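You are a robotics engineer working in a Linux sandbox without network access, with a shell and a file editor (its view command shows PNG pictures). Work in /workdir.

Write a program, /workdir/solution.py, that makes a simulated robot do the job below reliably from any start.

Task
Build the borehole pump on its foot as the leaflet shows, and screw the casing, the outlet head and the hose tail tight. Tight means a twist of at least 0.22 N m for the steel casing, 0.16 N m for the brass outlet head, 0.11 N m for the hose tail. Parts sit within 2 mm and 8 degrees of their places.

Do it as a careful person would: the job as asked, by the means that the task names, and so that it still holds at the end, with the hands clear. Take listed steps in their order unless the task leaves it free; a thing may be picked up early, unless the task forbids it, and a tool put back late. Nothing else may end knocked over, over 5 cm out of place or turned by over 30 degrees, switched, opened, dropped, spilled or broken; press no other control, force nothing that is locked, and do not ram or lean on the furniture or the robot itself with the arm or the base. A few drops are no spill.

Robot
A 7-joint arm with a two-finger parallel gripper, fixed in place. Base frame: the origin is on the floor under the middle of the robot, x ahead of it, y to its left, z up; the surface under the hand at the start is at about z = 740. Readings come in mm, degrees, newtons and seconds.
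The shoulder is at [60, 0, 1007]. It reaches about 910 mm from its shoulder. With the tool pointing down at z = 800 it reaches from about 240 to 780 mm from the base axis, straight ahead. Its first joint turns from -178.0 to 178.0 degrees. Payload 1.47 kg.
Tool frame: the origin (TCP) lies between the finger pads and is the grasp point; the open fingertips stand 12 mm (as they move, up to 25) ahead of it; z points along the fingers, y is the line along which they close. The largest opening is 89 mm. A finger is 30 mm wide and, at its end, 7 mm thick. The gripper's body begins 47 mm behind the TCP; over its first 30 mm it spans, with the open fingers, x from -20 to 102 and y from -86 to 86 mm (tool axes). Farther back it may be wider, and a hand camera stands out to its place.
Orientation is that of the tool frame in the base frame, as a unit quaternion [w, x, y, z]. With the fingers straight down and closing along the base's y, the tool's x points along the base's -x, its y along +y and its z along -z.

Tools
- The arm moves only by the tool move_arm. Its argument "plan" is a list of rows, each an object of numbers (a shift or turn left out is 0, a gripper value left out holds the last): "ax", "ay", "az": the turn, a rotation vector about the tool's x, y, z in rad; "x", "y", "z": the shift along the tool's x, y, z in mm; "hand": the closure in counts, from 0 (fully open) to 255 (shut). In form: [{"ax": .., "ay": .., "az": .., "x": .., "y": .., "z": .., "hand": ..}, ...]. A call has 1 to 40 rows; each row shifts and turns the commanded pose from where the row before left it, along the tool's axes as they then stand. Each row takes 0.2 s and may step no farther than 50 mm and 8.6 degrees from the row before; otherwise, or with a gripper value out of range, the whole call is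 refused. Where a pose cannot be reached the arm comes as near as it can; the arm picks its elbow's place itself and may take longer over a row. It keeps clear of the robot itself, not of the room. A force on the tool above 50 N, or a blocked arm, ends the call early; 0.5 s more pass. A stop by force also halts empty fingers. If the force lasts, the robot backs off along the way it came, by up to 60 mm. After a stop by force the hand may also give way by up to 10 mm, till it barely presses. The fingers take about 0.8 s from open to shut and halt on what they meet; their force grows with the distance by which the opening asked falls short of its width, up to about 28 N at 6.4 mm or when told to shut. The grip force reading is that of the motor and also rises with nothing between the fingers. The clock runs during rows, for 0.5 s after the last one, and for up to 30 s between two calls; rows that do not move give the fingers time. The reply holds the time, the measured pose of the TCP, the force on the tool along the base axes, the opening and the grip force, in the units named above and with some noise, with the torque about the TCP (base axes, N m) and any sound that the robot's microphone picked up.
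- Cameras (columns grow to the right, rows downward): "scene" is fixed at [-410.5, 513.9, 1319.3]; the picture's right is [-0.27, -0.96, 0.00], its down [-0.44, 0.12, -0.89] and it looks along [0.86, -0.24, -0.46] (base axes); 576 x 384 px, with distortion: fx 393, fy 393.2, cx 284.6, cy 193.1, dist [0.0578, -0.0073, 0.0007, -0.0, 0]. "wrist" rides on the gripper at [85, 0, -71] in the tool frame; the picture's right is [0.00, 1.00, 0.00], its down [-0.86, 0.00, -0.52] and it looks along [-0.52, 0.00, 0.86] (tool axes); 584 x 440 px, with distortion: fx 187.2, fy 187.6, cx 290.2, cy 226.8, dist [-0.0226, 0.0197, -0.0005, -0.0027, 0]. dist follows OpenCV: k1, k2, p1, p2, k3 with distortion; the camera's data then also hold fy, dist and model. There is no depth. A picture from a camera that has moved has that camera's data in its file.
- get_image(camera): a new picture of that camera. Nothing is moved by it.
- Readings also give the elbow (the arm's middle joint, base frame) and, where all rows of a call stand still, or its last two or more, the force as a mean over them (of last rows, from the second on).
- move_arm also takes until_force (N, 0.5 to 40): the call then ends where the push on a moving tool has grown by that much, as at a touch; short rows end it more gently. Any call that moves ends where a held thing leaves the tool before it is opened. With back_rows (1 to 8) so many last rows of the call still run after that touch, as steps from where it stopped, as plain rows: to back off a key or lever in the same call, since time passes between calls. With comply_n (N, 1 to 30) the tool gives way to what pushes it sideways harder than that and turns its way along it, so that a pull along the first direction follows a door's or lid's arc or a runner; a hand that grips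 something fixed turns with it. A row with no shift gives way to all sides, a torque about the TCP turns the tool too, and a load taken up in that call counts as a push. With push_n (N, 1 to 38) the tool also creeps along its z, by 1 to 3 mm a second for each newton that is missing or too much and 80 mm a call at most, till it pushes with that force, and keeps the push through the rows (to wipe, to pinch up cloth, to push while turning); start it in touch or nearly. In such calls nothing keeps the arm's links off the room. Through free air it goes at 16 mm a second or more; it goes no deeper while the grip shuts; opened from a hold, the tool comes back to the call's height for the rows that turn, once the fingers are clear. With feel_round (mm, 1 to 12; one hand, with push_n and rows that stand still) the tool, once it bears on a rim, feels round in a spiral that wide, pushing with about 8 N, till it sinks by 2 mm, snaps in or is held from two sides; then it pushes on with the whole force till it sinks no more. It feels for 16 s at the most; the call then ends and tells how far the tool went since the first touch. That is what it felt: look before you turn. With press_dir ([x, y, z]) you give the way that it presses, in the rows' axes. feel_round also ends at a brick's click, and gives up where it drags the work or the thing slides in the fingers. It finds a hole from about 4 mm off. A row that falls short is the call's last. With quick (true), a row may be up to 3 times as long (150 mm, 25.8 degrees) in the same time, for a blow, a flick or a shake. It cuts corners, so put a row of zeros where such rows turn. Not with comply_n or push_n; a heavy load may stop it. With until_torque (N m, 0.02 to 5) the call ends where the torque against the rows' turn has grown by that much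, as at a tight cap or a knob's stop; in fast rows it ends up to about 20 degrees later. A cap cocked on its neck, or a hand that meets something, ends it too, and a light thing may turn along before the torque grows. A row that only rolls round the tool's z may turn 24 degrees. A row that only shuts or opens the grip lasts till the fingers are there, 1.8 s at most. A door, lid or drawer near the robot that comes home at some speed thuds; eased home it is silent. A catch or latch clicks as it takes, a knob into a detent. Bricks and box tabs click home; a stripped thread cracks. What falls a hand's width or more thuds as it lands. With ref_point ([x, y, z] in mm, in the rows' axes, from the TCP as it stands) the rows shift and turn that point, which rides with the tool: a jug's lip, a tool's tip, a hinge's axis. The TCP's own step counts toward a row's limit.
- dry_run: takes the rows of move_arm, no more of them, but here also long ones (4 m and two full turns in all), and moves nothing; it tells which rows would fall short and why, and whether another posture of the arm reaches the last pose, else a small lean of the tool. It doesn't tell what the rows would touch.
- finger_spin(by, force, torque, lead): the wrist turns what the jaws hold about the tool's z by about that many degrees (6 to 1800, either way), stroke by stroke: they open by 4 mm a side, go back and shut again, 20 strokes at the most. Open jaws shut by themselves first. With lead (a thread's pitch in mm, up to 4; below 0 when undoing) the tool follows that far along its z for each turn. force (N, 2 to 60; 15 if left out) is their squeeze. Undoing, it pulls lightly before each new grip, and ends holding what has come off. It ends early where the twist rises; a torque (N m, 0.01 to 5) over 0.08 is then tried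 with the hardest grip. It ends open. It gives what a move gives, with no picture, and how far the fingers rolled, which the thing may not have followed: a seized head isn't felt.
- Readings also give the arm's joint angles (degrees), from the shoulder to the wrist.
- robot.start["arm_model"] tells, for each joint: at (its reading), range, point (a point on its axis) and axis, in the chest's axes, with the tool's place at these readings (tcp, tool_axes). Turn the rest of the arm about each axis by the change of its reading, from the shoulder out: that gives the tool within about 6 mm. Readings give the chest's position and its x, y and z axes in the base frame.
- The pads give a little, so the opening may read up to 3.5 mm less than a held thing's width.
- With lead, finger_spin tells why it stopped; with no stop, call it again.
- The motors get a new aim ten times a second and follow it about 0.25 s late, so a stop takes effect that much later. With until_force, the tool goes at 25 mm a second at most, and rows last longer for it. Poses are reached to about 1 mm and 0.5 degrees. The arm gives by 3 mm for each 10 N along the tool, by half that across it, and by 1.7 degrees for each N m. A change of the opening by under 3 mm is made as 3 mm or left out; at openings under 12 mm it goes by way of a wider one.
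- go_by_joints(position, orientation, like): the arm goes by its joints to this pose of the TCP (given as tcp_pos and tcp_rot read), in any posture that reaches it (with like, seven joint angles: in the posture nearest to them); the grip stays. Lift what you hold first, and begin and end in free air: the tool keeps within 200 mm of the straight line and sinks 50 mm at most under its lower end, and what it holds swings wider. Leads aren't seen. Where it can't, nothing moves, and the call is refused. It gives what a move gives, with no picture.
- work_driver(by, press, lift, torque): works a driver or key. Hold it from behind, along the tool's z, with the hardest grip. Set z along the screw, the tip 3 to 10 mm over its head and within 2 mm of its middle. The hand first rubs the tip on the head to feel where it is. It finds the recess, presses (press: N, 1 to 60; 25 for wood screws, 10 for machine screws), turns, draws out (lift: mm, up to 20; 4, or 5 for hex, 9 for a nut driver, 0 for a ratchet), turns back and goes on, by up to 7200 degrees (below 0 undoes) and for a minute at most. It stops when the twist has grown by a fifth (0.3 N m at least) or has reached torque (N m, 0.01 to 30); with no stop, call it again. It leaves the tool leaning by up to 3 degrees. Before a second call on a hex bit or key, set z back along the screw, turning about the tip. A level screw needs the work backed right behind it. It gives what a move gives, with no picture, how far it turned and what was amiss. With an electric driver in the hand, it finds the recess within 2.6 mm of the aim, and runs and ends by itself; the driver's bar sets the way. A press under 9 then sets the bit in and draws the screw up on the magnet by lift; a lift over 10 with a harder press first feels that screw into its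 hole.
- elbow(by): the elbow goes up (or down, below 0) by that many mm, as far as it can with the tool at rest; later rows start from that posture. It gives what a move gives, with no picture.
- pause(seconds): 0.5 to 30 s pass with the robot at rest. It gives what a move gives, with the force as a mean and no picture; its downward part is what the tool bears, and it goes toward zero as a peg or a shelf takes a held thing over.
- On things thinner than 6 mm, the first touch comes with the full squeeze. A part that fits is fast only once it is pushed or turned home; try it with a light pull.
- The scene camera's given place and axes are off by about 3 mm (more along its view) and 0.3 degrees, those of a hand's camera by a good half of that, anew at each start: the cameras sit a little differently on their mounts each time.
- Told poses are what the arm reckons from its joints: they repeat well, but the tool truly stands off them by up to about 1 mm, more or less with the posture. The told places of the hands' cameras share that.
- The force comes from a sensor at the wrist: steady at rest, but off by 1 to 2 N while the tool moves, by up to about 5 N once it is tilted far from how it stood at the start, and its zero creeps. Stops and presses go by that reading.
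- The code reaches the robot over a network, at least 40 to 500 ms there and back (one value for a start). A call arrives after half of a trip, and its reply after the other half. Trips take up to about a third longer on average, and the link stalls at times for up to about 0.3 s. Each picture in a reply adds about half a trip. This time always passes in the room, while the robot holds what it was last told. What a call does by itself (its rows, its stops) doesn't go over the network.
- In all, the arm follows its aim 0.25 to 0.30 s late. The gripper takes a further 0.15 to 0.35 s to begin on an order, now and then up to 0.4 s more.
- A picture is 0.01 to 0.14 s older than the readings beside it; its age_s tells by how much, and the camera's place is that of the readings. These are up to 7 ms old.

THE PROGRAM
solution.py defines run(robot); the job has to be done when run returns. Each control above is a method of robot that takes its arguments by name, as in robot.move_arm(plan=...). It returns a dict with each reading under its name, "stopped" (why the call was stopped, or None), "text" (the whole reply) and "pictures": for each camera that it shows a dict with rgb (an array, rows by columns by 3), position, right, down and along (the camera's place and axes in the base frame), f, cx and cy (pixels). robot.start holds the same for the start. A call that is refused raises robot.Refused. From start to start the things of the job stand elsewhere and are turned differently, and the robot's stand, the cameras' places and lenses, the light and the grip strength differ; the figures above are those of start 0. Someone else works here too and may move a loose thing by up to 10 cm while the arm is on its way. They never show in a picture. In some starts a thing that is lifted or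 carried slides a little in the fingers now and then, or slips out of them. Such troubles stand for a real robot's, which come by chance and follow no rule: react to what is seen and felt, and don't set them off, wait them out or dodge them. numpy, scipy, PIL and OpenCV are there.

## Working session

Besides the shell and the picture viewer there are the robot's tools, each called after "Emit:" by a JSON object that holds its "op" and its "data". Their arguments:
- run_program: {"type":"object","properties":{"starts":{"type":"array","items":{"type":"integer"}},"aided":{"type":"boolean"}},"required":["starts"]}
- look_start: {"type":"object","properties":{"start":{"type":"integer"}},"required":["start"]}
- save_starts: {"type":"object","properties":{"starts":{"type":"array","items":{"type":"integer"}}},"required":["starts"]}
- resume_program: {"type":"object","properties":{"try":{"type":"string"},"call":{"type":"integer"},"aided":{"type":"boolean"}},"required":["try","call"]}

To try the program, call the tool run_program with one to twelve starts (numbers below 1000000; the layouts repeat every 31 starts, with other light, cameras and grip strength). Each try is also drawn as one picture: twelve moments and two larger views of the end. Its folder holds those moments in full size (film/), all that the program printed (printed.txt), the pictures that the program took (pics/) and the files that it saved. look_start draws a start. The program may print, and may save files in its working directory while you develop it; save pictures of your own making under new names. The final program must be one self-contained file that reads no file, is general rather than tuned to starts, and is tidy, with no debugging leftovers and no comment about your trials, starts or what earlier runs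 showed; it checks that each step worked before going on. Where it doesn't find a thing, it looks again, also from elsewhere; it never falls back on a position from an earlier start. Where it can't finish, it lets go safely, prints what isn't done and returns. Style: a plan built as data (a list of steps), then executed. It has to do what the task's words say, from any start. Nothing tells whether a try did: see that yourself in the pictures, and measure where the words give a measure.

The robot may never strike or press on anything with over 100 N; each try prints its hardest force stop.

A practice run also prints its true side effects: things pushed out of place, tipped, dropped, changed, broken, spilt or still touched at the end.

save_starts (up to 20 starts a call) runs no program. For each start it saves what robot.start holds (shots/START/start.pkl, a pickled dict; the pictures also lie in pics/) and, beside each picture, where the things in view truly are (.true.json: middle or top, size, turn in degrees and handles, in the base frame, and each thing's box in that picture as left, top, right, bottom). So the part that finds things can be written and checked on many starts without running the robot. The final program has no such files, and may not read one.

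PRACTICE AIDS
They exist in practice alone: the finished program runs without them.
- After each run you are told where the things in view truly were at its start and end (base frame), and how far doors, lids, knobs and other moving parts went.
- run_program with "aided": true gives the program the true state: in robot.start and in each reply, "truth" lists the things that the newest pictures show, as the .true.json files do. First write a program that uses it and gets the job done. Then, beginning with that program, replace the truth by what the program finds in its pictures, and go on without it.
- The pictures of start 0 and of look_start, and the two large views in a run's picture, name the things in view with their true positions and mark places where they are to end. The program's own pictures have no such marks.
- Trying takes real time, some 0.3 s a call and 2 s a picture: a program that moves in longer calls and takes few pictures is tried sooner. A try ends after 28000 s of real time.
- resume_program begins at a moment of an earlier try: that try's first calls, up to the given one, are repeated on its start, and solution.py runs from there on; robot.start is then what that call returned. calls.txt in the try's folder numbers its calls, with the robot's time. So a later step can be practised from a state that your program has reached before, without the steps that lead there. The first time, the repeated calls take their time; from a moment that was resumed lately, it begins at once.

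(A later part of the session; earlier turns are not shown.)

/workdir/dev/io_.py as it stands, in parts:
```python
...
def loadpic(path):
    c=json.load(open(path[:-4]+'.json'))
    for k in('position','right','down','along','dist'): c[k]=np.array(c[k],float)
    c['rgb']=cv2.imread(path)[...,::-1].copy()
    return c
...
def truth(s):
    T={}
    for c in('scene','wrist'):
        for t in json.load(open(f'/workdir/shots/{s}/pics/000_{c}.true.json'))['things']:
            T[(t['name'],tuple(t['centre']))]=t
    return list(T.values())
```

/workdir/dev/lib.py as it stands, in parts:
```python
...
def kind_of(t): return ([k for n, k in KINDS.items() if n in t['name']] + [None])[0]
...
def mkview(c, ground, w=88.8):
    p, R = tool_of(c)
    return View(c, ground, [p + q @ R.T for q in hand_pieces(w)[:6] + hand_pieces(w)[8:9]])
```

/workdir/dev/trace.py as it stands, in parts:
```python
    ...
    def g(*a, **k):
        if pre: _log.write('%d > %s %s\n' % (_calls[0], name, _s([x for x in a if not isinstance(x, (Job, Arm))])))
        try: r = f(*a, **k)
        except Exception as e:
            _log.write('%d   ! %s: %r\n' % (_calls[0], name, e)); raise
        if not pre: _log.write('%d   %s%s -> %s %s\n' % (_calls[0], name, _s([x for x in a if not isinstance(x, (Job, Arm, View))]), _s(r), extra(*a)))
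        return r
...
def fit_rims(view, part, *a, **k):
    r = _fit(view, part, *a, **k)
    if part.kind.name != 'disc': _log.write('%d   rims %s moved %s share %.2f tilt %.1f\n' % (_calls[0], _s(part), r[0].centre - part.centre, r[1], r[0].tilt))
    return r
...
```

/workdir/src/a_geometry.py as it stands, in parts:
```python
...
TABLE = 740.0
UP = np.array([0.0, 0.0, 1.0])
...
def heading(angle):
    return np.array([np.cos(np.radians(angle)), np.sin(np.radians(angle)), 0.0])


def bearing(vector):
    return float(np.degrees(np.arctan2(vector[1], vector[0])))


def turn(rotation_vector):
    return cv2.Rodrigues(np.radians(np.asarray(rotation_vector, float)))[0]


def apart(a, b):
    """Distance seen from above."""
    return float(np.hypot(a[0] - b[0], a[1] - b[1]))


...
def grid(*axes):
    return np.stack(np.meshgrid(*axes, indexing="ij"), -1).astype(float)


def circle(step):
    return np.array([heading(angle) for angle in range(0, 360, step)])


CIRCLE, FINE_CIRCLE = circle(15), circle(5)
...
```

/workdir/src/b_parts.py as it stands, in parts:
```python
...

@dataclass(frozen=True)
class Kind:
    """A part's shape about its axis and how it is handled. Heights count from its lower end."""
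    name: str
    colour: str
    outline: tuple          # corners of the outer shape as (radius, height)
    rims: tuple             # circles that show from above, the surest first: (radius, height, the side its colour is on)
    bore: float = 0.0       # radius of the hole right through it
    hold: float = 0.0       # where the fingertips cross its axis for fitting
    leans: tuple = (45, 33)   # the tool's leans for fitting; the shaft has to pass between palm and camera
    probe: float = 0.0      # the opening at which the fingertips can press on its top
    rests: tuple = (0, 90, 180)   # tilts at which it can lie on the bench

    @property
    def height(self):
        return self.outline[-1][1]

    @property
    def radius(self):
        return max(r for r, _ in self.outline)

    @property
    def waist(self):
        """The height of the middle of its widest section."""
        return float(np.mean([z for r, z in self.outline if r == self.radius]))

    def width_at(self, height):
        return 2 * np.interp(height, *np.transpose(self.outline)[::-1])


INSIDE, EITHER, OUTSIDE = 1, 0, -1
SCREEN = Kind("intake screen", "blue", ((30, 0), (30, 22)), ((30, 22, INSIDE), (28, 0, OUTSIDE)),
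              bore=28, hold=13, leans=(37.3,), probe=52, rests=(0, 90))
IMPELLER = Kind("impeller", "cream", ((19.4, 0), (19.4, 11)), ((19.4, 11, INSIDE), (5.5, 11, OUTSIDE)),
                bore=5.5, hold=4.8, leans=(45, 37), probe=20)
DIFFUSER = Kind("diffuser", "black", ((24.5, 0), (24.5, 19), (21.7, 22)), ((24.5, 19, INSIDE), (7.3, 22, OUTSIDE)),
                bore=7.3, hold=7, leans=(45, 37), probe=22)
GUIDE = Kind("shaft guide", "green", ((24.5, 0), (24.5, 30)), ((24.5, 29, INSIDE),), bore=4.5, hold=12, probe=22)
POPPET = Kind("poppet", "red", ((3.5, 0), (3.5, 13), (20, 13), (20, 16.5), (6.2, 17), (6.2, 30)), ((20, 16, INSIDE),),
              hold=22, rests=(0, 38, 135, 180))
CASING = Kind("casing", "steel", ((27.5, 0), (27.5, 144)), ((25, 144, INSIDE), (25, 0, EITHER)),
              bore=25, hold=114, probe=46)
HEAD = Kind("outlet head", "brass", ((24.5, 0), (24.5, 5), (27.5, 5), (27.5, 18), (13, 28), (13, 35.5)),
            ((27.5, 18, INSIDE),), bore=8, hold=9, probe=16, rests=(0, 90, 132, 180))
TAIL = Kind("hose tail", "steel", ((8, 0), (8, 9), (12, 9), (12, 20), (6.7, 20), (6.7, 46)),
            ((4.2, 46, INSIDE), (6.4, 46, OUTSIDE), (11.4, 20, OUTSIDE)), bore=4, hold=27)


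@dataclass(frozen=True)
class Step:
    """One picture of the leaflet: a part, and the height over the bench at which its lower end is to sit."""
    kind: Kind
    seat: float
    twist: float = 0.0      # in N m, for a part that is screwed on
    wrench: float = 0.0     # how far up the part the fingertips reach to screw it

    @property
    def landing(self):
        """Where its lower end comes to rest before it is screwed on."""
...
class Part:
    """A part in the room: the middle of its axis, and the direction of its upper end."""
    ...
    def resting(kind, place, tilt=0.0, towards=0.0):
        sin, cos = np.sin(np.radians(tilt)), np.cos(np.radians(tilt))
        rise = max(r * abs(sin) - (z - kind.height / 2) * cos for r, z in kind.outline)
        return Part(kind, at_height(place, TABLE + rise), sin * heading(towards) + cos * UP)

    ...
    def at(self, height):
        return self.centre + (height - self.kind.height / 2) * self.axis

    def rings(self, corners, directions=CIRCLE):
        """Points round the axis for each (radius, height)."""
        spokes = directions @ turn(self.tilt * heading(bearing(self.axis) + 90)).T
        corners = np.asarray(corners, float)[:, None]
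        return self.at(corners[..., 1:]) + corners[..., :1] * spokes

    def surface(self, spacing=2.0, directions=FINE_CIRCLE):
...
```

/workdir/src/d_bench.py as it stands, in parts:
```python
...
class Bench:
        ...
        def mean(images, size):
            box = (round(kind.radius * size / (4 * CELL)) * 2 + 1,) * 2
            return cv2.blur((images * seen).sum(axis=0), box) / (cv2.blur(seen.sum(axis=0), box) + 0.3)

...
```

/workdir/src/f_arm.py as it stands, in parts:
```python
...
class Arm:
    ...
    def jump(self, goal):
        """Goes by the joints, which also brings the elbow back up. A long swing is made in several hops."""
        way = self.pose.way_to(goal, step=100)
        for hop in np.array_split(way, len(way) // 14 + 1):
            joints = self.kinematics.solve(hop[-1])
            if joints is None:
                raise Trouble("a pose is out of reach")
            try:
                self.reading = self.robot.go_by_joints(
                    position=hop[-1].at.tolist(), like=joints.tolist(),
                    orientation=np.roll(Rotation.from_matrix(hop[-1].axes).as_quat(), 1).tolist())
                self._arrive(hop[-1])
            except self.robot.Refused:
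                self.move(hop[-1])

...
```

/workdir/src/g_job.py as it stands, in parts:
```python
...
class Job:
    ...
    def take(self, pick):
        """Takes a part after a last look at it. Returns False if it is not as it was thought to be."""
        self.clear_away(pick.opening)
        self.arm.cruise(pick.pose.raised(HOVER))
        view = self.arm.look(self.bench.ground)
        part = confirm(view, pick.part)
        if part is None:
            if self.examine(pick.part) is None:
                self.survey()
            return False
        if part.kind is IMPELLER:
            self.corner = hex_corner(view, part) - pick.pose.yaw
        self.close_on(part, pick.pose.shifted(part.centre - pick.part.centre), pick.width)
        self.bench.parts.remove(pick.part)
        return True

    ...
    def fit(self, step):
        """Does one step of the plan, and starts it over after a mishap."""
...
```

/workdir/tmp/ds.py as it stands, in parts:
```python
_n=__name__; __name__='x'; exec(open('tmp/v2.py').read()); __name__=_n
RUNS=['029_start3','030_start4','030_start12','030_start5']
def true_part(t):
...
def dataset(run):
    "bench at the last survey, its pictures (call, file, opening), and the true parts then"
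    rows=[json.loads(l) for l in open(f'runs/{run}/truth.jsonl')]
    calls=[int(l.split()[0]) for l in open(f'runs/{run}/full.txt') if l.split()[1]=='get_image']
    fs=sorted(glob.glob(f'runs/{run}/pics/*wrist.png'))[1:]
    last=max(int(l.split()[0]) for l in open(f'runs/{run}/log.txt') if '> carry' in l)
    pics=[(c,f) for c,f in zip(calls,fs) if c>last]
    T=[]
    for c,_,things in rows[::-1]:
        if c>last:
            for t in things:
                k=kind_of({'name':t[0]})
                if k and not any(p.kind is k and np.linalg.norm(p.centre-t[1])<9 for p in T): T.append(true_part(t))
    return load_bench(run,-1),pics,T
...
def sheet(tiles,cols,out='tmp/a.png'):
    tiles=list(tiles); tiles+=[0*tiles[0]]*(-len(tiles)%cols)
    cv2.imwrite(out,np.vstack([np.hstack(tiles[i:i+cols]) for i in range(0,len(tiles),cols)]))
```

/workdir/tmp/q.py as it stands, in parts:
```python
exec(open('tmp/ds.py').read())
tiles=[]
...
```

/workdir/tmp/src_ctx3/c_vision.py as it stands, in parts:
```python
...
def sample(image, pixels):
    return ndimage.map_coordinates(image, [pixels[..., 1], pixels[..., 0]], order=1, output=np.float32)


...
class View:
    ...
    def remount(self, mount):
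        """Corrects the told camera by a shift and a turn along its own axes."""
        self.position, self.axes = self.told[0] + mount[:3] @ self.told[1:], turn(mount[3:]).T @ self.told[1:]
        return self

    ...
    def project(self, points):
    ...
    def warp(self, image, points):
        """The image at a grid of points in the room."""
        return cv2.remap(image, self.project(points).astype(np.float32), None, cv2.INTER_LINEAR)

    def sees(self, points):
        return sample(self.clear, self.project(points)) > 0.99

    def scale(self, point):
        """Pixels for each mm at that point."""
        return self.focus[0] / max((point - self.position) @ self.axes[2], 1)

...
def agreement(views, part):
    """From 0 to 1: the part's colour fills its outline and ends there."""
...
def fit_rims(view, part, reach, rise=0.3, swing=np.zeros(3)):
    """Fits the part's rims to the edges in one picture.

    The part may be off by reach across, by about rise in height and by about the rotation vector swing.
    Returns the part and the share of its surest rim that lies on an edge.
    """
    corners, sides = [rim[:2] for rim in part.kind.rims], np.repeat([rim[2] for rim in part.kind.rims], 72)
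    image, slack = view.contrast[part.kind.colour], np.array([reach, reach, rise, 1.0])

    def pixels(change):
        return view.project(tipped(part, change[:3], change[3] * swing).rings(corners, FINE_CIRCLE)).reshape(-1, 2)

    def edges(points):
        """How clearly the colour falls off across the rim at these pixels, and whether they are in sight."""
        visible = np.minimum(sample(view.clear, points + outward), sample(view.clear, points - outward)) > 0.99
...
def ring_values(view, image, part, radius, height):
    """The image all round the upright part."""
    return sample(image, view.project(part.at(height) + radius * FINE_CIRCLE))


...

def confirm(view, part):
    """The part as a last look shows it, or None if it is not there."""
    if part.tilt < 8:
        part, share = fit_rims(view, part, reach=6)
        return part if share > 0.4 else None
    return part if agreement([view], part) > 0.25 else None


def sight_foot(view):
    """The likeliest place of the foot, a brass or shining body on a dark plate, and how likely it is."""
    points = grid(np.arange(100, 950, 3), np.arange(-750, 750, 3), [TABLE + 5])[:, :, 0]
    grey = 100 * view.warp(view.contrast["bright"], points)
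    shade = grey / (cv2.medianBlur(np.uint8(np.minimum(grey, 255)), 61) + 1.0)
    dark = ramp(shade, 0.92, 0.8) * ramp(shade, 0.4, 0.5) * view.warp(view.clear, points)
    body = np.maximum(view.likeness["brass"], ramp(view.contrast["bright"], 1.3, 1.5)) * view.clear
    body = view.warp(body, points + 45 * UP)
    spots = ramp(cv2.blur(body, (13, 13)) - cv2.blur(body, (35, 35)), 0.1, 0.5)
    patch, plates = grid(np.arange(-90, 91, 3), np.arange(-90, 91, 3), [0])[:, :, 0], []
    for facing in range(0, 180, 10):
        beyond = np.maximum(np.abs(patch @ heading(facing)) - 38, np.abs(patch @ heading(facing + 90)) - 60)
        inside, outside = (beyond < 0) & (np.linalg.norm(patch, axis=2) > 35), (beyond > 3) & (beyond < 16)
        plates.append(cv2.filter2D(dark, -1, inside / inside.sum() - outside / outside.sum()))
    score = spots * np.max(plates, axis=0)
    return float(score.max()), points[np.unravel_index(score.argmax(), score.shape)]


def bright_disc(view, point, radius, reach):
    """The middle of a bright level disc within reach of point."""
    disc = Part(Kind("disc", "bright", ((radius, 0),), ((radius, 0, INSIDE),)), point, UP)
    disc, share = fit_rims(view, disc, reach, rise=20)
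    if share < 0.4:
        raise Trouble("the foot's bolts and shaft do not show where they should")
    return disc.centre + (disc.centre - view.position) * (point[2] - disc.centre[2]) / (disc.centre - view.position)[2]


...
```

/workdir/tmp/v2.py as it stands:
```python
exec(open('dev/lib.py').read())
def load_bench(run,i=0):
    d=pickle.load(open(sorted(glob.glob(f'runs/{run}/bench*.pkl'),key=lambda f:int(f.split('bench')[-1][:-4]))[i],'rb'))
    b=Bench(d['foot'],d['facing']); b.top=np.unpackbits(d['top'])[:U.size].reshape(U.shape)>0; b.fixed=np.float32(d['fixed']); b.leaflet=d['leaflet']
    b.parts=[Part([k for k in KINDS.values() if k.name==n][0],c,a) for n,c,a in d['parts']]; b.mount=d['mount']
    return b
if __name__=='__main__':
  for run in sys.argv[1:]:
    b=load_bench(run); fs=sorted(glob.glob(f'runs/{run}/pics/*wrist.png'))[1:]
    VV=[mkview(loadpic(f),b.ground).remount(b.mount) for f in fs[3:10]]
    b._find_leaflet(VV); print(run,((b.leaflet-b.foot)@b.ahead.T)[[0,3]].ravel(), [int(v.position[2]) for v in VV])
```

View /workdir/tmp/a.png

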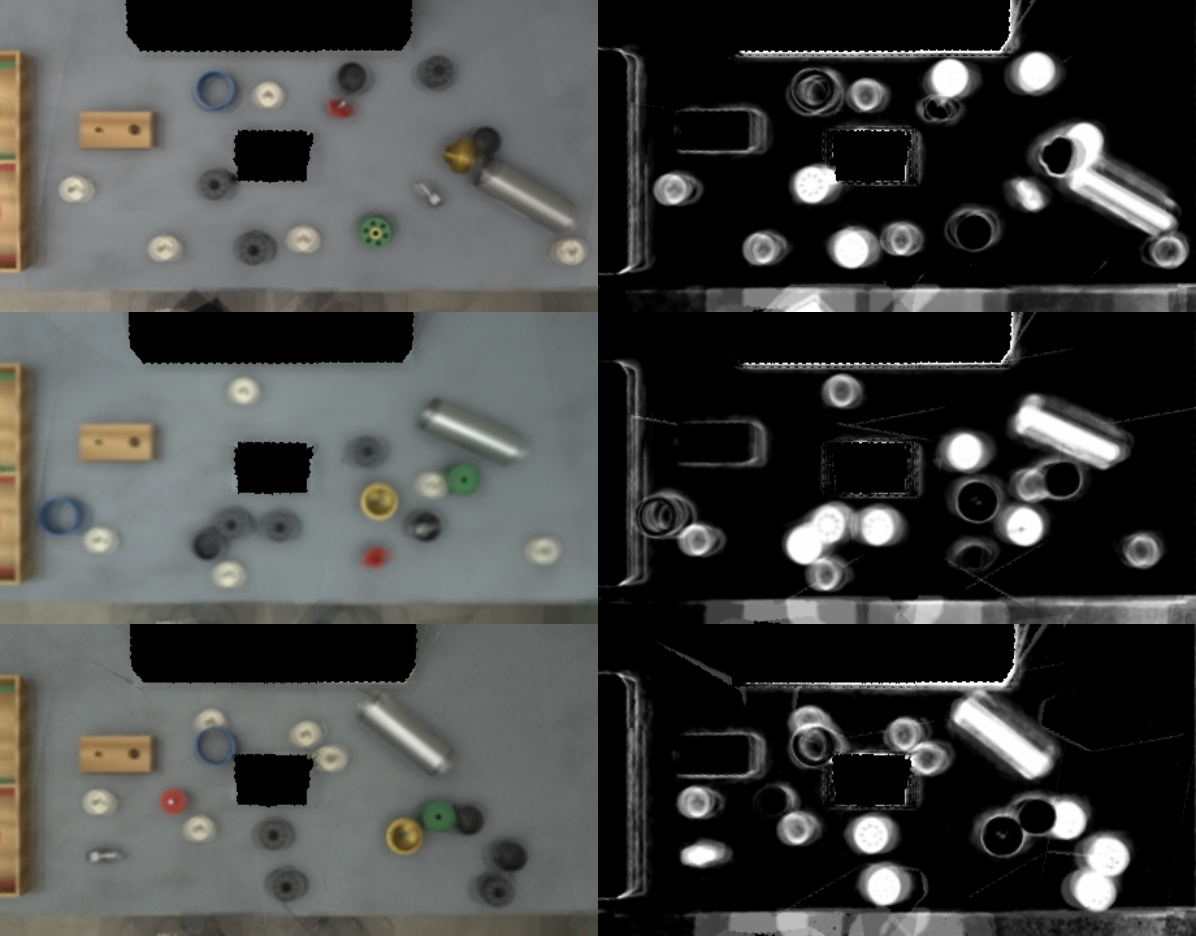

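```bash
cd /workdir && cat > tmp/marks.py <<'E'
exec(open('tmp/ds.py').read())
import collections
S=[]   # (kind, true tilt, view, part, run)
for run in RUNS:
    if run=='030_start4': continue
    b,pics,T=dataset(run)
    for _,f in pics[7:]:
        c=loadpic(f); v=None
        for p in T:
            d=c['position']-p.centre
            if min(p.tilt,180-p.tilt)<3 and d[2]<230 and np.hypot(*d[:2])<150 and p.kind not in (SCREEN,):
                v=v or mkview(c,b.ground).remount(b.mount)
                if v.sees(p.rings([(p.kind.radius,p.kind.height)])[0]).mean()>.8: S.append((p.kind,p.tilt,v,p,run))
for run in ['027_start0']+['028_start%d'%s for s in (1,2,6,8,15,18)]:
    b=load_bench(run); calls=[int(l.split()[0]) for l in open(f'runs/{run}/full.txt') if l.split()[1]=='get_image']; fs=dict(zip(calls,sorted(glob.glob(f'runs/{run}/pics/*wrist.png'))[1:]))
    seen=collections.Counter()
    for l in open(f'runs/{run}/log.txt'):
        w=l.split()
        if w[1]=='close_on' or not w[1].startswith('rims'): continue
        k=kind_of({'name':w[2].split('[')[0]}); xyz=np.array(l.split('[')[1].split(']')[0].split(),float); seen[k]+=1
        if xyz[2]>820 or k is SCREEN or float(w[-3])<.6 or seen[k]>6: continue
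        S.append((k,180 if (k is POPPET and run[-2:]=='15') else 0,mkview(loadpic(fs[int(w[0])]),b.ground,k.width_at(k.hold)+12).remount(b.mount),Part(k,xyz,UP),run))
R=[]
for k,tilt,v,p,run in S:
    up=Part.resting(k,p.centre); q,share=fit_rims(v,up,6)
    rim=(k.radius,min(z for r,z in k.outline if r==k.radius),INSIDE); fl=Part.resting(replace(k,rims=(rim,)),p.centre,180); q2,share2=fit_rims(v,fl,6)
    o=bearing(np.array([v.position[2]-p.centre[2],apart(v.position,p.centre)]))
    H=lambda im,rs,h,n:np.abs(np.fft.rfft(np.mean([ring_values(v,im,q,r,h) for r in rs],0)))[n]/72
    m={IMPELLER:lambda:[H(v.likeness['cream'],[r],11,0) for r in (7.5,8,8.5)]+[H(v.contrast['bright'],[r],11,0)/H(v.contrast['bright'],[13],11,0) for r in (7.5,8,8.5)],
       DIFFUSER:lambda:[100*H(v.contrast['bright'],[13,15,17,19],21,n) for n in (8,9,10,11,12)],
       GUIDE:lambda:[100*H(im,[15,17],30,n) for n in (6,) for im in (v.contrast['bright'],v.contrast['green'],v.likeness['green'])]+[H(v.likeness['green'],[6],30,0)],
       POPPET:lambda:[H(v.likeness['red'],[r],30,0) for r in (1,2)]}.get(k,lambda:[])()
    R.append((k.name,tilt>90,[o,share,share2]+m))
np.set_printoptions(precision=2)
for key in sorted({r[:2] for r in R}):
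    A=np.array([r[2] for r in R if r[:2]==key]); print(key,len(A)); print('   min',A.min(0)); print('   p10',np.percentile(A,10,0)); print('   p90',np.percentile(A,90,0)); print('   max',A.max(0))
E
python tmp/marks.py
```

```text
('casing', False) 7
   min [0.21 0.   0.  ]
   p10 [0.52 0.   0.  ]
   p90 [55.55  0.94  0.29]
   max [57.03  0.94  0.29]
('diffuser', False) 113
   min [0.1  0.   0.   0.03 0.02 0.02 0.02 0.02]
   p10 [0.68 0.25 0.43 0.13 0.32 0.13 0.07 0.06]
   p90 [34.11  0.94  0.82  1.5   3.21  1.72  1.17  0.87]
   max [42.17  0.94  0.94  2.46  3.81  2.45  1.98  1.39]
('diffuser', True) 87
   min [0.51 0.16 0.29 0.02 0.01 0.01 0.01 0.01]
   p10 [9.39 0.28 0.37 0.06 0.04 0.04 0.05 0.04]
   p90 [34.64  0.58  0.62  1.25  0.95  0.68  0.63  0.63]
   max [42.52  0.78  0.77  3.19  2.46  1.94  1.87  0.96]
('hose tail', False) 1
   min [16.95  0.    0.  ]
   p10 [16.95  0.    0.  ]
   p90 [16.95  0.    0.  ]
   max [16.95  0.    0.  ]
('impeller', False) 145
   min [0.11 0.   0.   0.   0.   0.    nan  nan  nan]
   p10 [0.58 0.88 0.88 1.   1.   1.    nan  nan  nan]
   p90 [35.12  0.94  0.94  1.    1.    1.     nan   nan   nan]
   max [53.55  0.94  0.94  1.    1.    1.     nan   nan   nan]
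('impeller', True) 14
   min [0.54 0.94 0.94 0.06 0.02 0.14 0.54 0.5  0.58]
   p10 [4.6  0.94 0.94 0.08 0.03 0.21 0.58 0.55 0.6 ]
   p90 [32.9   0.94  0.94  0.24  0.29  0.52  0.66  0.68  0.72]
   max [35.62  0.94  0.94  0.25  0.33  0.59  0.67  0.69  0.73]
('outlet head', False) 14
   min [0.27 0.75 0.29]
   p10 [0.46 0.78 0.29]
   p90 [35.92  0.94  0.37]
   max [43.58  0.94  0.38]
('outlet head', True) 28
   min [0.52 0.21 0.58]
   p10 [15.81  0.28  0.73]
   p90 [34.68  0.52  0.94]
   max [40.89  0.68  0.94]
('poppet', False) 9
   min [0.3  0.84 0.83 1.   1.  ]
   p10 [0.48 0.84 0.84 1.   1.  ]
   p90 [35.24  0.94  0.94  1.    1.  ]
   max [37.9   0.94  0.94  1.    1.  ]
('poppet', True) 15
   min [1.03 0.48 0.47 0.   0.  ]
   p10 [12.93  0.92  0.92  0.    0.  ]
   p90 [34.32  0.94  0.94  0.    0.12]
   max [37.72  0.94  0.94  0.01  0.16]
('shaft guide', False) 4
   min [ 0.09  0.94  0.94  9.32  7.62 23.87  0.17]
   p10 [ 0.1   0.94  0.94  9.43  7.64 24.48  0.23]
   p90 [ 6.44  0.94  0.94 14.3   8.74 26.4   0.42]
   max [ 8.77  0.94  0.94 15.93  9.14 26.58  0.43]
('shaft guide', True) 33
   min [0.65 0.61 0.65 0.02 0.01 0.   1.  ]
   p10 [9.54 0.89 0.9  0.04 0.03 0.   1.  ]
   p90 [36.79  0.94  0.94  0.29  0.18  0.    1.  ]
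   max [40.37  0.94  0.94  0.53  0.21  0.76  1.  ]/workdir/tmp/marks.py:29: RuntimeWarning: invalid value encountered in scalar divide
  m={IMPELLER:lambda:[H(v.likeness['cream'],[r],11,0) for r in (7.5,8,8.5)]+[H(v.contrast['bright'],[r],11,0)/H(v.contrast['bright'],[13],11,0) for r in (7.5,8,8.5)],
```

```bash
cd /workdir && cat > tmp/q.py <<'E'
src=open('tmp/marks.py').read(); exec(src[:src.index('R=[]')])
import collections
D=[(t>90,v,p,run) for k,t,v,p,run in S if k is DIFFUSER]
tiles=[]; cnt=collections.Counter(); np.set_printoptions(precision=0,linewidth=250)
rs=np.arange(1,30,1.5); print(' '*22,rs)
for fl,v,p,run in sorted(D,key=lambda d:(d[0],d[3],apart(d[1].position,d[2].centre))):
    o=bearing(np.array([v.position[2]-p.centre[2],apart(v.position,p.centre)]))
    key=(fl,run,o<15); cnt[key]+=1
    if cnt[key]>(2 if fl else 1): continue
    q,share=fit_rims(v,Part.resting(DIFFUSER,p.centre),6)
    P=q.at(21)+grid(np.arange(-30,30,.5),np.arange(-30,30,.5),[0])[:,:,0]; t=np.uint8(np.clip(v.warp(v.contrast['bright'],P)*220,0,255)); t=np.dstack([t]*3)
    cv2.putText(t,'%s %d %d'%(run[-2:],fl,o),(2,12),0,.45,(0,255,255),1); tiles.append(t)
    if o<15: print('%-12s %d %2d %.2f'%(run,fl,o,share),np.array([100*ring_values(v,v.contrast['bright'],q,r,21).mean() for r in rs]))
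sheet(tiles,9)
E
python tmp/q.py
```

```text
                       [ 1.  2.  4.  6.  7.  8. 10. 12. 13. 14. 16. 18. 19. 20. 22. 24. 25. 26. 28. 30.]
028_start1   0  0 0.94 [34. 33. 31. 30. 30. 39. 49. 53. 53. 53. 52. 52. 51. 43. 39. 48. 68. 74. 78. 83.]
028_start15  0  9 0.00 [90. 90. 91. 90. 90. 89. 89. 89. 89. 89. 89. 89. 89. 90. 90. 90. 91. 91. 91. 92.]
028_start18  0  0 0.94 [32. 30. 26. 23. 23. 34. 45. 48. 48. 48. 47. 47. 46. 39. 36. 45. 64. 70. 74. 78.]
028_start2   0  0 0.94 [42. 40. 37. 35. 32. 40. 54. 58. 58. 57. 57. 57. 56. 47. 45. 54. 71. 76. 80. 84.]
028_start6   0  0 0.94 [43. 42. 40. 38. 36. 42. 54. 58. 58. 57. 56. 55. 54. 45. 40. 49. 67. 74. 78. 82.]
029_start3   0  1 0.81 [47. 44. 40. 36. 34. 46. 59. 63. 63. 62. 61. 61. 60. 49. 46. 56. 72. 78. 82. 85.]
030_start12  0  0 0.79 [60. 57. 54. 51. 47. 51. 62. 66. 65. 65. 64. 63. 61. 52. 52. 63. 77. 82. 87. 91.]
030_start5   0  0 0.94 [51. 48. 43. 40. 37. 47. 62. 66. 65. 64. 63. 63. 61. 52. 47. 57. 74. 80. 85. 89.]
029_start3   1  0 0.39 [67. 66. 61. 51. 45. 41. 44. 44. 43. 41. 39. 35. 28. 25. 31. 43. 55. 58. 62. 66.]
029_start3   1  0 0.39 [72. 69. 66. 58. 47. 45. 50. 50. 49. 47. 45. 42. 36. 28. 33. 55. 73. 80. 85. 90.]
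030_start12  1  0 0.32 [78. 74. 70. 64. 54. 53. 57. 56. 55. 52. 49. 46. 38. 30. 40. 57. 68. 74. 78. 82.]
030_start12  1  0 0.51 [79. 75. 72. 68. 64. 59. 56. 52. 49. 48. 46. 43. 39. 38. 42. 55. 70. 79. 83. 87.]
030_start5   1  1 0.49 [73. 71. 67. 59. 47. 43. 47. 47. 45. 43. 41. 38. 32. 26. 30. 45. 62. 72. 79. 83.]
030_start5   1  1 0.49 [74. 73. 69. 60. 48. 45. 50. 51. 49. 47. 44. 41. 34. 28. 31. 43. 58. 64. 71. 77.]
```

View /workdir/tmp/a.png

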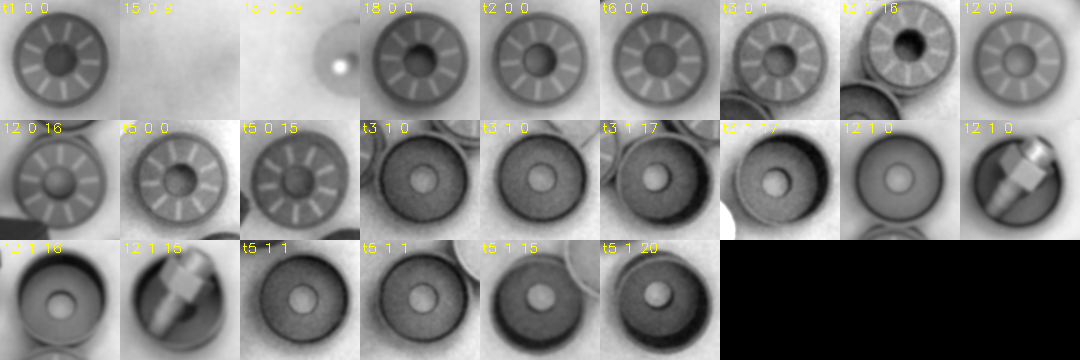

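```bash
cd /workdir && cat > tmp/q.py <<'E'
exec(open('tmp/ds.py').read())
tiles=[]
for run,n in (('028_start1',1),('028_start6',6),('028_start18',18),('029_start3',3),('030_start5',5),('030_start12',12)):
    b=load_bench(run); fs=sorted(glob.glob(f'runs/{run}/pics/*wrist.png'))[1:17]; t=[t for t in truth(n) if 'casing' in t['name']][0]
    p=Part(CASING,np.array(t['centre'],float),UP); A=np.array([heading(a+t['yaw']) for a in np.arange(-180,180,1.)]); P=p.at(np.arange(143,-1,-1.)[:,None,None])+27.5*A
    im=np.zeros((144,360,3)); g=np.zeros((144,360)); bestw=np.zeros((144,360))
    for f in fs:
        c=loadpic(f); v=mkview(c,b.ground).remount(b.mount); d=v.position-P; r=np.linalg.norm(d,axis=2); w=(d*A).sum(2)/r**2*v.sees(P)
        m=w>bestw; bestw[m]=w[m]; im[m]=v.warp(c['rgb'],P)[m][:,::-1]; g[m]=v.warp(v.contrast['green']*.5+v.contrast['blue']*.5,P)[m]
    tiles+=[np.uint8(im),np.uint8(np.dstack([np.clip(g*1000+60,0,255)]*3))]
sheet(tiles,4)
E
python tmp/q.py
```

```text
(no output)
```

View /workdir/tmp/a.png

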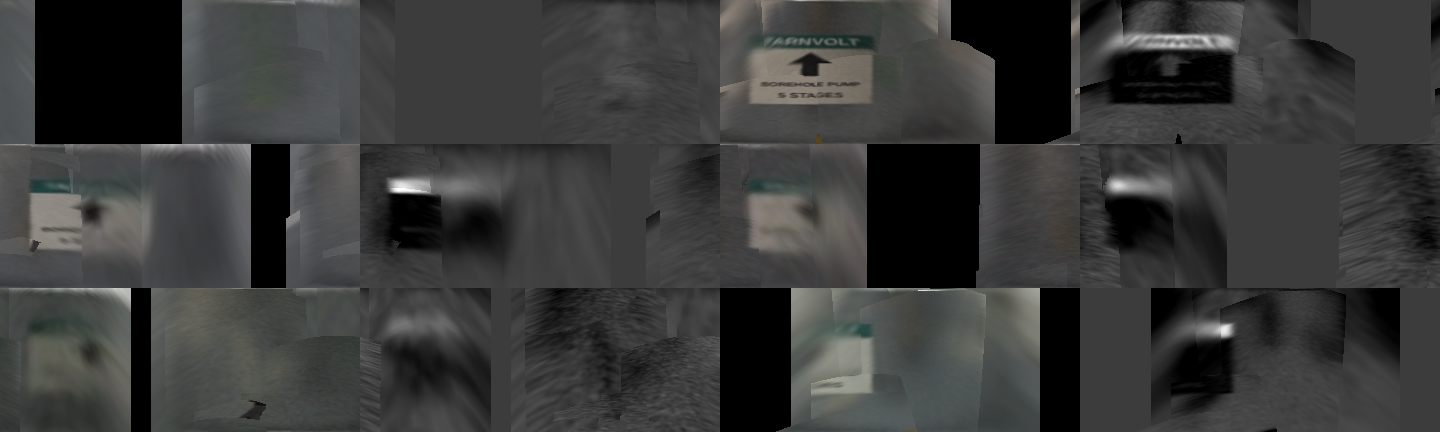

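```bash
cd /workdir && python - <<'E'
def sub(f,a,b,n=1):
    s=open(f).read(); assert s.count(a)>=1,(f,a); open(f,'w').write(s.replace(a,b) if n==0 else s.replace(a,b,n))
f='src/b_parts.py'
s=open(f).read()
s=s.replace('''    bore: float = 0.0       # radius of the hole right through it
''','''    under: tuple            # the same when it is upside down
    mark: tuple = ()        # tells like ends apart: two circles, the ratio of their colours upright and upside down
    bore: float = 0.0       # radius of the hole right through it
''')
a=s.index('SCREEN = Kind('); b=s.index('@dataclass(frozen=True)\nclass Step')
s=s[:a]+'''SCREEN = Kind("intake screen", "blue", ((30, 0), (30, 22)),
              rims=((30, 22, INSIDE), (28, 0, OUTSIDE)), under=(),
              bore=28, hold=13, leans=(37.3,), probe=52, rests=(0, 90))
IMPELLER = Kind("impeller", "cream", ((19.4, 0), (19.4, 11)),
                rims=((19.4, 11, INSIDE), (5.5, 11, OUTSIDE)), under=((19.4, 0, INSIDE),),
                mark=((7.8, 11), (13, 11), 1.0, 0.6), bore=5.5, hold=4.8, leans=(45, 37), probe=20)
DIFFUSER = Kind("diffuser", "black", ((24.5, 0), (24.5, 19), (21.7, 22)),
                rims=((24.5, 19, INSIDE), (7.3, 22, OUTSIDE)), under=((23, 0, INSIDE), (6.7, 19, OUTSIDE)),
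                mark=((2, 7), (12, 7), 0.8, 1.45), bore=7.3, hold=7, leans=(45, 37), probe=22)
GUIDE = Kind("shaft guide", "green", ((24.5, 0), (24.5, 30)),
             rims=((24.5, 29, INSIDE),), under=((24.5, 0, INSIDE),),
             mark=((16, 30), (22, 30), 0.6, 1.0), bore=4.5, hold=12, probe=22)
POPPET = Kind("poppet", "red", ((3.5, 0), (3.5, 13), (20, 13), (20, 16.5), (6.2, 17), (6.2, 30)),
              rims=((20, 16, INSIDE),), under=((20, 13, INSIDE),),
              mark=((1.5, 28), (13, 16), 1.0, 0.1), hold=22, rests=(0, 36, 135, 180))
CASING = Kind("casing", "steel", ((27.5, 0), (27.5, 144)),
              rims=((25, 144, INSIDE), (25, 0, EITHER)), under=((25, 0, INSIDE), (25, 144, EITHER)),
              bore=25, hold=114, probe=46)
HEAD = Kind("outlet head", "brass", ((24.5, 0), (24.5, 5), (27.5, 5), (27.5, 18), (13, 28), (13, 35.5)),
            rims=((27.5, 18, INSIDE),), under=((27.5, 5, INSIDE),),
            bore=8, hold=9, probe=16, rests=(0, 90, 132, 180))
TAIL = Kind("hose tail", "steel", ((8, 0), (8, 9), (12, 9), (12, 20), (6.7, 20), (6.7, 46)),
            rims=((4.2, 46, INSIDE), (6.4, 46, OUTSIDE), (11.4, 20, OUTSIDE)),
            under=((4.2, 0, INSIDE), (8, 0, OUTSIDE), (11.4, 9, OUTSIDE)), bore=4, hold=27, rests=(0, 95, 180))


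'''+s[b:]
s=s.replace('''    @property
    def stands(self):
        return self.tilt < 8 and self.lowest < TABLE + 2
''','''    @property
    def on_end(self):
        return abs(self.axis[2]) > 0.99

    @property
    def stands(self):
        return self.on_end and self.lowest < TABLE + 2

    @property
    def rims(self):
        return self.kind.rims if self.axis[2] > 0 else self.kind.under
''')
open(f,'w').write(s)
f='src/c_vision.py'
sub(f,"corners, sides = [rim[:2] for rim in part.kind.rims], np.repeat([rim[2] for rim in part.kind.rims], 72)","corners, sides = [rim[:2] for rim in part.rims], np.repeat([rim[2] for rim in part.rims], 72)")
sub(f,'((radius, 0, INSIDE),)), point, UP)','((radius, 0, INSIDE),), ()), point, UP)')
s=open(f).read(); a=s.index("def confirm"); b=s.index("def sight_foot")
s=s[:a]+'''def mark_ratio(view, part):
    upright = replace(part, axis=UP)
    first, second = (ring_values(view, view.contrast[part.kind.colour], upright, *ring).mean() for ring in part.kind.mark[:2])
    return first / second if second else 1.0


def on_end(views, part, reach=6.0):
    """The part standing on one of its ends near where it is thought to be, if its rims show there; else None."""
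    kind, ends = part.kind, []
    centre = part.centre if part.on_end else Part.resting(kind, part.centre).centre
    for axis in (UP, -UP) if kind.under else (UP,):
        guess = Part(kind, centre, axis)
        fits = sorted((fit_rims(view, guess, reach, 0.3 if guess.stands else 2) for view in views), key=lambda fit: -fit[1])[:2]
        ends.append((np.mean([share for _, share in fits]), replace(guess, centre=np.mean([it.centre for it, _ in fits], axis=0))))
    share, found = max(ends, key=lambda end: end[0] + 0.1 * (end[1].axis @ part.axis))
    if share < 0.6:
        return None
    if kind.mark:
        ratio = np.median([mark_ratio(view, found) for view in views])
        return ends[int(abs(ratio - kind.mark[3]) < abs(ratio - kind.mark[2]))][1]
    return found


def label_way_up(views, casing):
    """The standing casing, turned over if the teal band of its label shows under the middle."""
    upright, teal = replace(casing, axis=UP), 0.0
    for view in views:
        high, low = upright.rings(((CASING.radius, 101), (CASING.radius, 44)), FINE_CIRCLE)
        seen = view.sees(high) & view.sees(low) & (np.sum((view.position - high) * FINE_CIRCLE, axis=1) > 30)
        change = sample(view.contrast["blue"], view.project(high)) - sample(view.contrast["blue"], view.project(low))
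        teal += change[seen & (np.abs(change) > 0.15)].sum()
    return replace(casing, axis=np.sign(teal) * UP) if abs(teal) > 0.8 else casing


def confirm(view, part):
    """The part as a last look shows it, or None if it is not there."""
    return on_end([view], part) or (part if not part.on_end and agreement([view], part) > 0.25 else None)


'''+s[b:]
open(f,'w').write(s)
E
cat > tmp/q.py <<'E'
src=open('tmp/marks.py').read().replace("(1,2,6,8,15,18)","(1,2,6,8,18)"); exec(src[:src.index('R=[]')])
np.set_printoptions(precision=2); R=[]
for k,tilt,v,p,run in S:
    if run=='030_start12' and apart(p.centre,(584,91))<8: continue
    o=bearing(np.array([v.position[2]-p.centre[2],apart(v.position,p.centre)]))
    q,share=fit_rims(v,Part.resting(k,p.centre,180*(tilt>90)),6); q2,share2=fit_rims(v,Part.resting(k,p.centre,180*(tilt<90)),6)
    r=on_end([v],Part.resting(k,p.centre+np.random.uniform(-2,2,3)))
    R.append((k.name,tilt>90,o>22,[o,share,share2,apart(q.centre,p.centre),mark_ratio(v,q) if k.mark else 0,r is None, r is not None and abs(r.tilt-tilt)>90]))
for key in sorted({r[:3] for r in R}):
    A=np.array([r[3] for r in R if r[:3]==key]); print(key,len(A),'share',np.percentile(A[:,1],[0,10,50]),'other',np.percentile(A[:,2],[50,100]),'err',np.percentile(A[:,3],[50,100]),'mark',np.percentile(A[:,4],[0,10,90,100]),'none,wrong',A[:,5:].sum(0))
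E
python tmp/q.py
```

```text
('casing', False, False) 3 share [0.92 0.92 0.94] other [0.94 0.94] err [0.78 4.76] mark [0. 0. 0. 0.] none,wrong [0. 0.]
('diffuser', False, False) 45 share [0.25 0.39 0.83] other [0.45 0.81] err [1.16 8.85] mark [0.15 0.63 1.2  1.4 ] none,wrong [15.  0.]
('diffuser', False, True) 65 share [0.03 0.21 0.34] other [0.52 0.81] err [ 8.79 13.53] mark [0.35 1.15 1.48 1.54] none,wrong [46.  8.]
('diffuser', True, False) 27 share [0.31 0.42 0.71] other [0.52 0.78] err [0.89 1.29] mark [1.19 1.31 1.72 1.85] none,wrong [10.  0.]
('diffuser', True, True) 45 share [0.38 0.4  0.62] other [0.39 0.6 ] err [0.77 2.28] mark [0.82 1.32 2.05 2.21] none,wrong [20.  1.]
('impeller', False, False) 62 share [0.86 0.94 0.94] other [0.94 0.94] err [0.78 2.52] mark [0.98 0.99 1.   1.02] none,wrong [0. 0.]
('impeller', False, True) 80 share [0.71 0.84 0.94] other [0.94 0.94] err [1.02 2.75] mark [0.81 0.99 1.01 1.23] none,wrong [0. 0.]
('impeller', True, False) 3 share [0.94 0.94 0.94] other [0.94 0.94] err [0.38 0.78] mark [0.57 0.58 0.67 0.67] none,wrong [0. 0.]
('impeller', True, True) 11 share [0.94 0.94 0.94] other [0.94 0.94] err [0.9  1.58] mark [0.6  0.64 0.72 0.73] none,wrong [0. 0.]
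('outlet head', False, False) 5 share [0.92 0.93 0.94] other [0.3  0.38] err [0.75 1.18] mark [0. 0. 0. 0.] none,wrong [0. 0.]
('outlet head', False, True) 9 share [0.75 0.76 0.84] other [0.32 0.38] err [1.01 1.54] mark [0. 0. 0. 0.] none,wrong [0. 0.]
('outlet head', True, False) 7 share [0.88 0.9  0.92] other [0.39 0.48] err [0.86 1.51] mark [0. 0. 0. 0.] none,wrong [0. 0.]
('outlet head', True, True) 21 share [0.58 0.7  0.82] other [0.43 0.68] err [1.27 2.69] mark [0. 0. 0. 0.] none,wrong [2. 2.]
('poppet', False, False) 5 share [0.84 0.84 0.85] other [0.84 0.94] err [0.56 1.21] mark [1.09 1.09 1.15 1.17] none,wrong [0. 0.]
('poppet', False, True) 4 share [0.94 0.94 0.94] other [0.94 0.94] err [2.43 2.91] mark [1.06 1.07 1.09 1.09] none,wrong [0. 0.]
('poppet', True, False) 6 share [0.94 0.94 0.94] other [0.94 0.94] err [0.72 0.99] mark [0.07 0.07 0.14 0.15] none,wrong [0. 0.]
('poppet', True, True) 8 share [0.91 0.93 0.94] other [0.94 0.94] err [1.15 1.38] mark [0.1  0.1  0.13 0.13] none,wrong [0. 0.]
('shaft guide', False, False) 4 share [0.94 0.94 0.94] other [0.94 0.94] err [0.41 0.56] mark [0.56 0.56 0.58 0.59] none,wrong [0. 0.]
('shaft guide', True, False) 11 share [0.9  0.92 0.94] other [0.93 0.94] err [0.72 1.22] mark [1.06 1.09 1.15 1.15] none,wrong [0. 0.]
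('shaft guide', True, True) 22 share [0.65 0.88 0.94] other [0.92 0.94] err [1.16 1.89] mark [1.04 1.08 1.15 1.35] none,wrong [0. 0.]
```

```bash
cd /workdir && python - <<'E'
def sub(f,a,b,n=1):
    s=open(f).read(); assert s.count(a)>=1,(f,a); open(f,'w').write(s.replace(a,b) if n==0 else s.replace(a,b,n))
f='src/b_parts.py'
sub(f,'''        """Points round the axis for each (radius, height)."""
        spokes = directions @ turn(self.tilt * heading(bearing(self.axis) + 90)).T
        corners = np.asarray(corners, float)[:, None]
        return self.at(corners[..., 1:]) + corners[..., :1] * spokes
''','''        """Points round the axis for each (radius, height)."""
        spokes = directions @ turn(self.tilt * heading(bearing(self.axis) + 90)).T
        corners = np.asarray(corners, float).reshape(len(corners), -1, 2)
        return self.at(corners[..., 1:]) + corners[..., :1] * spokes
''')
sub(f,"rims=((24.5, 19, INSIDE), (7.3, 22, OUTSIDE)), under=((23, 0, INSIDE), (6.7, 19, OUTSIDE)),","rims=((24.5, 19, INSIDE, 0), (7.3, 22, OUTSIDE)), under=((23.7, 0, INSIDE, 19), (6.7, 19, OUTSIDE)),")
f='src/c_vision.py'
sub(f,"    corners, sides = [rim[:2] for rim in part.rims], np.repeat([rim[2] for rim in part.rims], 72)\n",
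'''    corners, sides = np.array([[rim[:2]] * 72 for rim in part.rims], float), np.repeat([rim[2] for rim in part.rims], 72)
    for low in part.rims[0][3:]:   # where the wall shows, the outline runs along its lower edge
        rim = part.rings(corners[:1], FINE_CIRCLE)[0]
        corners[0, np.sum((rim - rim.mean(axis=0)) * (view.position - rim), axis=1) > 0, 1] = low
''')
E
cat > tmp/q.py <<'E'
src=open('tmp/marks.py').read().replace("(1,2,6,8,15,18)","(1,2,6,8,18)"); exec(src[:src.index('R=[]')])
np.set_printoptions(precision=2)
for ru in (23,23.7,24.5):
  R=[]; K=replace(DIFFUSER,under=((ru,0,INSIDE,19),(6.7,19,OUTSIDE)))
  for k,tilt,v,p,run in S:
    if run=='030_start12' and apart(p.centre,(584,91))<8 or k is not DIFFUSER: continue
    k=K; o=bearing(np.array([v.position[2]-p.centre[2],apart(v.position,p.centre)]))
    q,share=fit_rims(v,Part.resting(k,p.centre,180*(tilt>90)),6); q2,share2=fit_rims(v,Part.resting(k,p.centre,180*(tilt<90)),6)
    r=on_end([v],Part.resting(k,p.centre+np.random.uniform(-2,2,3)))
    R.append((k.name,tilt>90,o>22,[o,share,share2,apart(q.centre,p.centre),mark_ratio(v,q) if k.mark else 0,r is None, r is not None and abs(r.tilt-tilt)>90]))
  for key in sorted({r[:3] for r in R}):
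    A=np.array([r[3] for r in R if r[:3]==key]); print(key[1:],len(A),'share',np.percentile(A[:,1],[0,10,50]),'other',np.percentile(A[:,2],[50,100]),'err',np.percentile(A[:,3],[50,100]),'mark',np.percentile(A[:,4],[0,10,90,100]),'none,wrong',A[:,5:].sum(0))
E
python tmp/q.py
```

```text
(False, False) 45 share [0.17 0.36 0.92] other [0.44 0.81] err [0.81 8.96] mark [0.04 0.63 1.19 1.37] none,wrong [10.  0.]
(False, True) 65 share [0.1  0.32 0.84] other [0.52 0.94] err [ 1.   13.05] mark [0.29 0.84 1.45 1.55] none,wrong [14. 23.]
(True, False) 27 share [0.35 0.43 0.58] other [0.51 0.88] err [1.   1.55] mark [1.23 1.31 1.73 1.86] none,wrong [11.  0.]
(True, True) 45 share [0.08 0.42 0.57] other [0.69 0.94] err [1.06 2.65] mark [1.16 1.35 2.12 2.21] none,wrong [6. 2.]
(False, False) 45 share [0.17 0.36 0.92] other [0.92 0.94] err [0.81 8.96] mark [0.04 0.63 1.19 1.37] none,wrong [2. 0.]
(False, True) 65 share [0.1  0.32 0.84] other [0.9  0.94] err [ 1.   13.05] mark [0.29 0.84 1.45 1.55] none,wrong [ 2. 30.]
(True, False) 27 share [0.05 0.19 0.47] other [0.51 0.88] err [1.04 1.6 ] mark [1.22 1.32 1.73 1.85] none,wrong [17.  0.]
(True, True) 45 share [0.43 0.58 0.74] other [0.69 0.94] err [0.93 2.68] mark [1.16 1.34 2.14 2.23] none,wrong [7. 2.]
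(False, False) 45 share [0.17 0.36 0.92] other [0.62 0.9 ] err [0.81 8.96] mark [0.04 0.63 1.19 1.37] none,wrong [6. 0.]
(False, True) 65 share [0.1  0.32 0.84] other [0.49 0.74] err [ 1.   13.05] mark [0.29 0.84 1.45 1.55] none,wrong [21. 16.]
(True, False) 27 share [0.01 0.16 0.4 ] other [0.51 0.88] err [0.98 1.34] mark [1.2  1.31 1.73 1.83] none,wrong [17.  0.]
(True, True) 45 share [0.32 0.42 0.65] other [0.69 0.94] err [0.78 2.47] mark [1.14 1.31 2.14 2.24] none,wrong [13.  2.]
```

```bash
cd /workdir && sed -i 's/(7.3, 22, OUTSIDE)), under=((23.7/(7.3, 22, EITHER)), under=((23.7/' src/b_parts.py && cat > tmp/q.py <<'E'
src=open('tmp/marks.py').read().replace("(1,2,6,8,15,18)","(1,2,6,8,18)"); exec(src[:src.index('R=[]')])
np.set_printoptions(precision=2); tiles=[]; R=[]
for k,tilt,v,p,run in S:
    if run=='030_start12' and apart(p.centre,(584,91))<8 or k is not DIFFUSER: continue
    o=bearing(np.array([v.position[2]-p.centre[2],apart(v.position,p.centre)]))
    q,share=fit_rims(v,Part.resting(k,p.centre,180*(tilt>90)),6)
    R.append((tilt>90,o>22,[share,apart(q.centre,p.centre),mark_ratio(v,q)]))
    if share<.5 and len(tiles)<36 and np.random.rand()<.6:
        x,y=v.project(p.centre); s=60/(36*v.scale(p.centre)); M=np.array([[s,0,60-x*s],[0,s,60-y*s]]); t=cv2.warpAffine(np.uint8(np.clip(v.contrast['bright']*220,0,255)),M,(120,120),flags=cv2.INTER_CUBIC); t=np.dstack([t]*3)
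        for a in v.project(q.rings([r[:2] for r in q.rims])).reshape(-1,2): cv2.circle(t,tuple(np.int32(M@np.r_[a,1])),0,(0,0,255))
        cv2.putText(t,'%s %d %d %.1f'%(run[-2:],tilt>90,o,share),(2,12),0,.4,(0,255,255),1); tiles.append(t)
for key in sorted({r[:2] for r in R}):
    A=np.array([r[2] for r in R if r[:2]==key]); print(key,len(A),'share',np.percentile(A[:,0],[0,10,50]),'err',np.percentile(A[:,1],[50,90,100]),'mark',np.percentile(A[:,2],[0,10,90,100]))
sheet(tiles,9)
E
python tmp/q.py
```

```text
(False, False) 45 share [0.58 0.74 0.91] err [0.65 1.21 2.3 ] mark [0.14 0.56 0.93 1.08]
(False, True) 65 share [0.47 0.71 0.88] err [1.06 1.64 2.13] mark [0.51 0.78 1.27 1.43]
(True, False) 27 share [0.05 0.19 0.47] err [1.04 1.28 1.6 ] mark [1.22 1.32 1.73 1.85]
(True, True) 45 share [0.43 0.58 0.74] err [0.93 2.1  2.68] mark [1.16 1.34 2.14 2.23]
```

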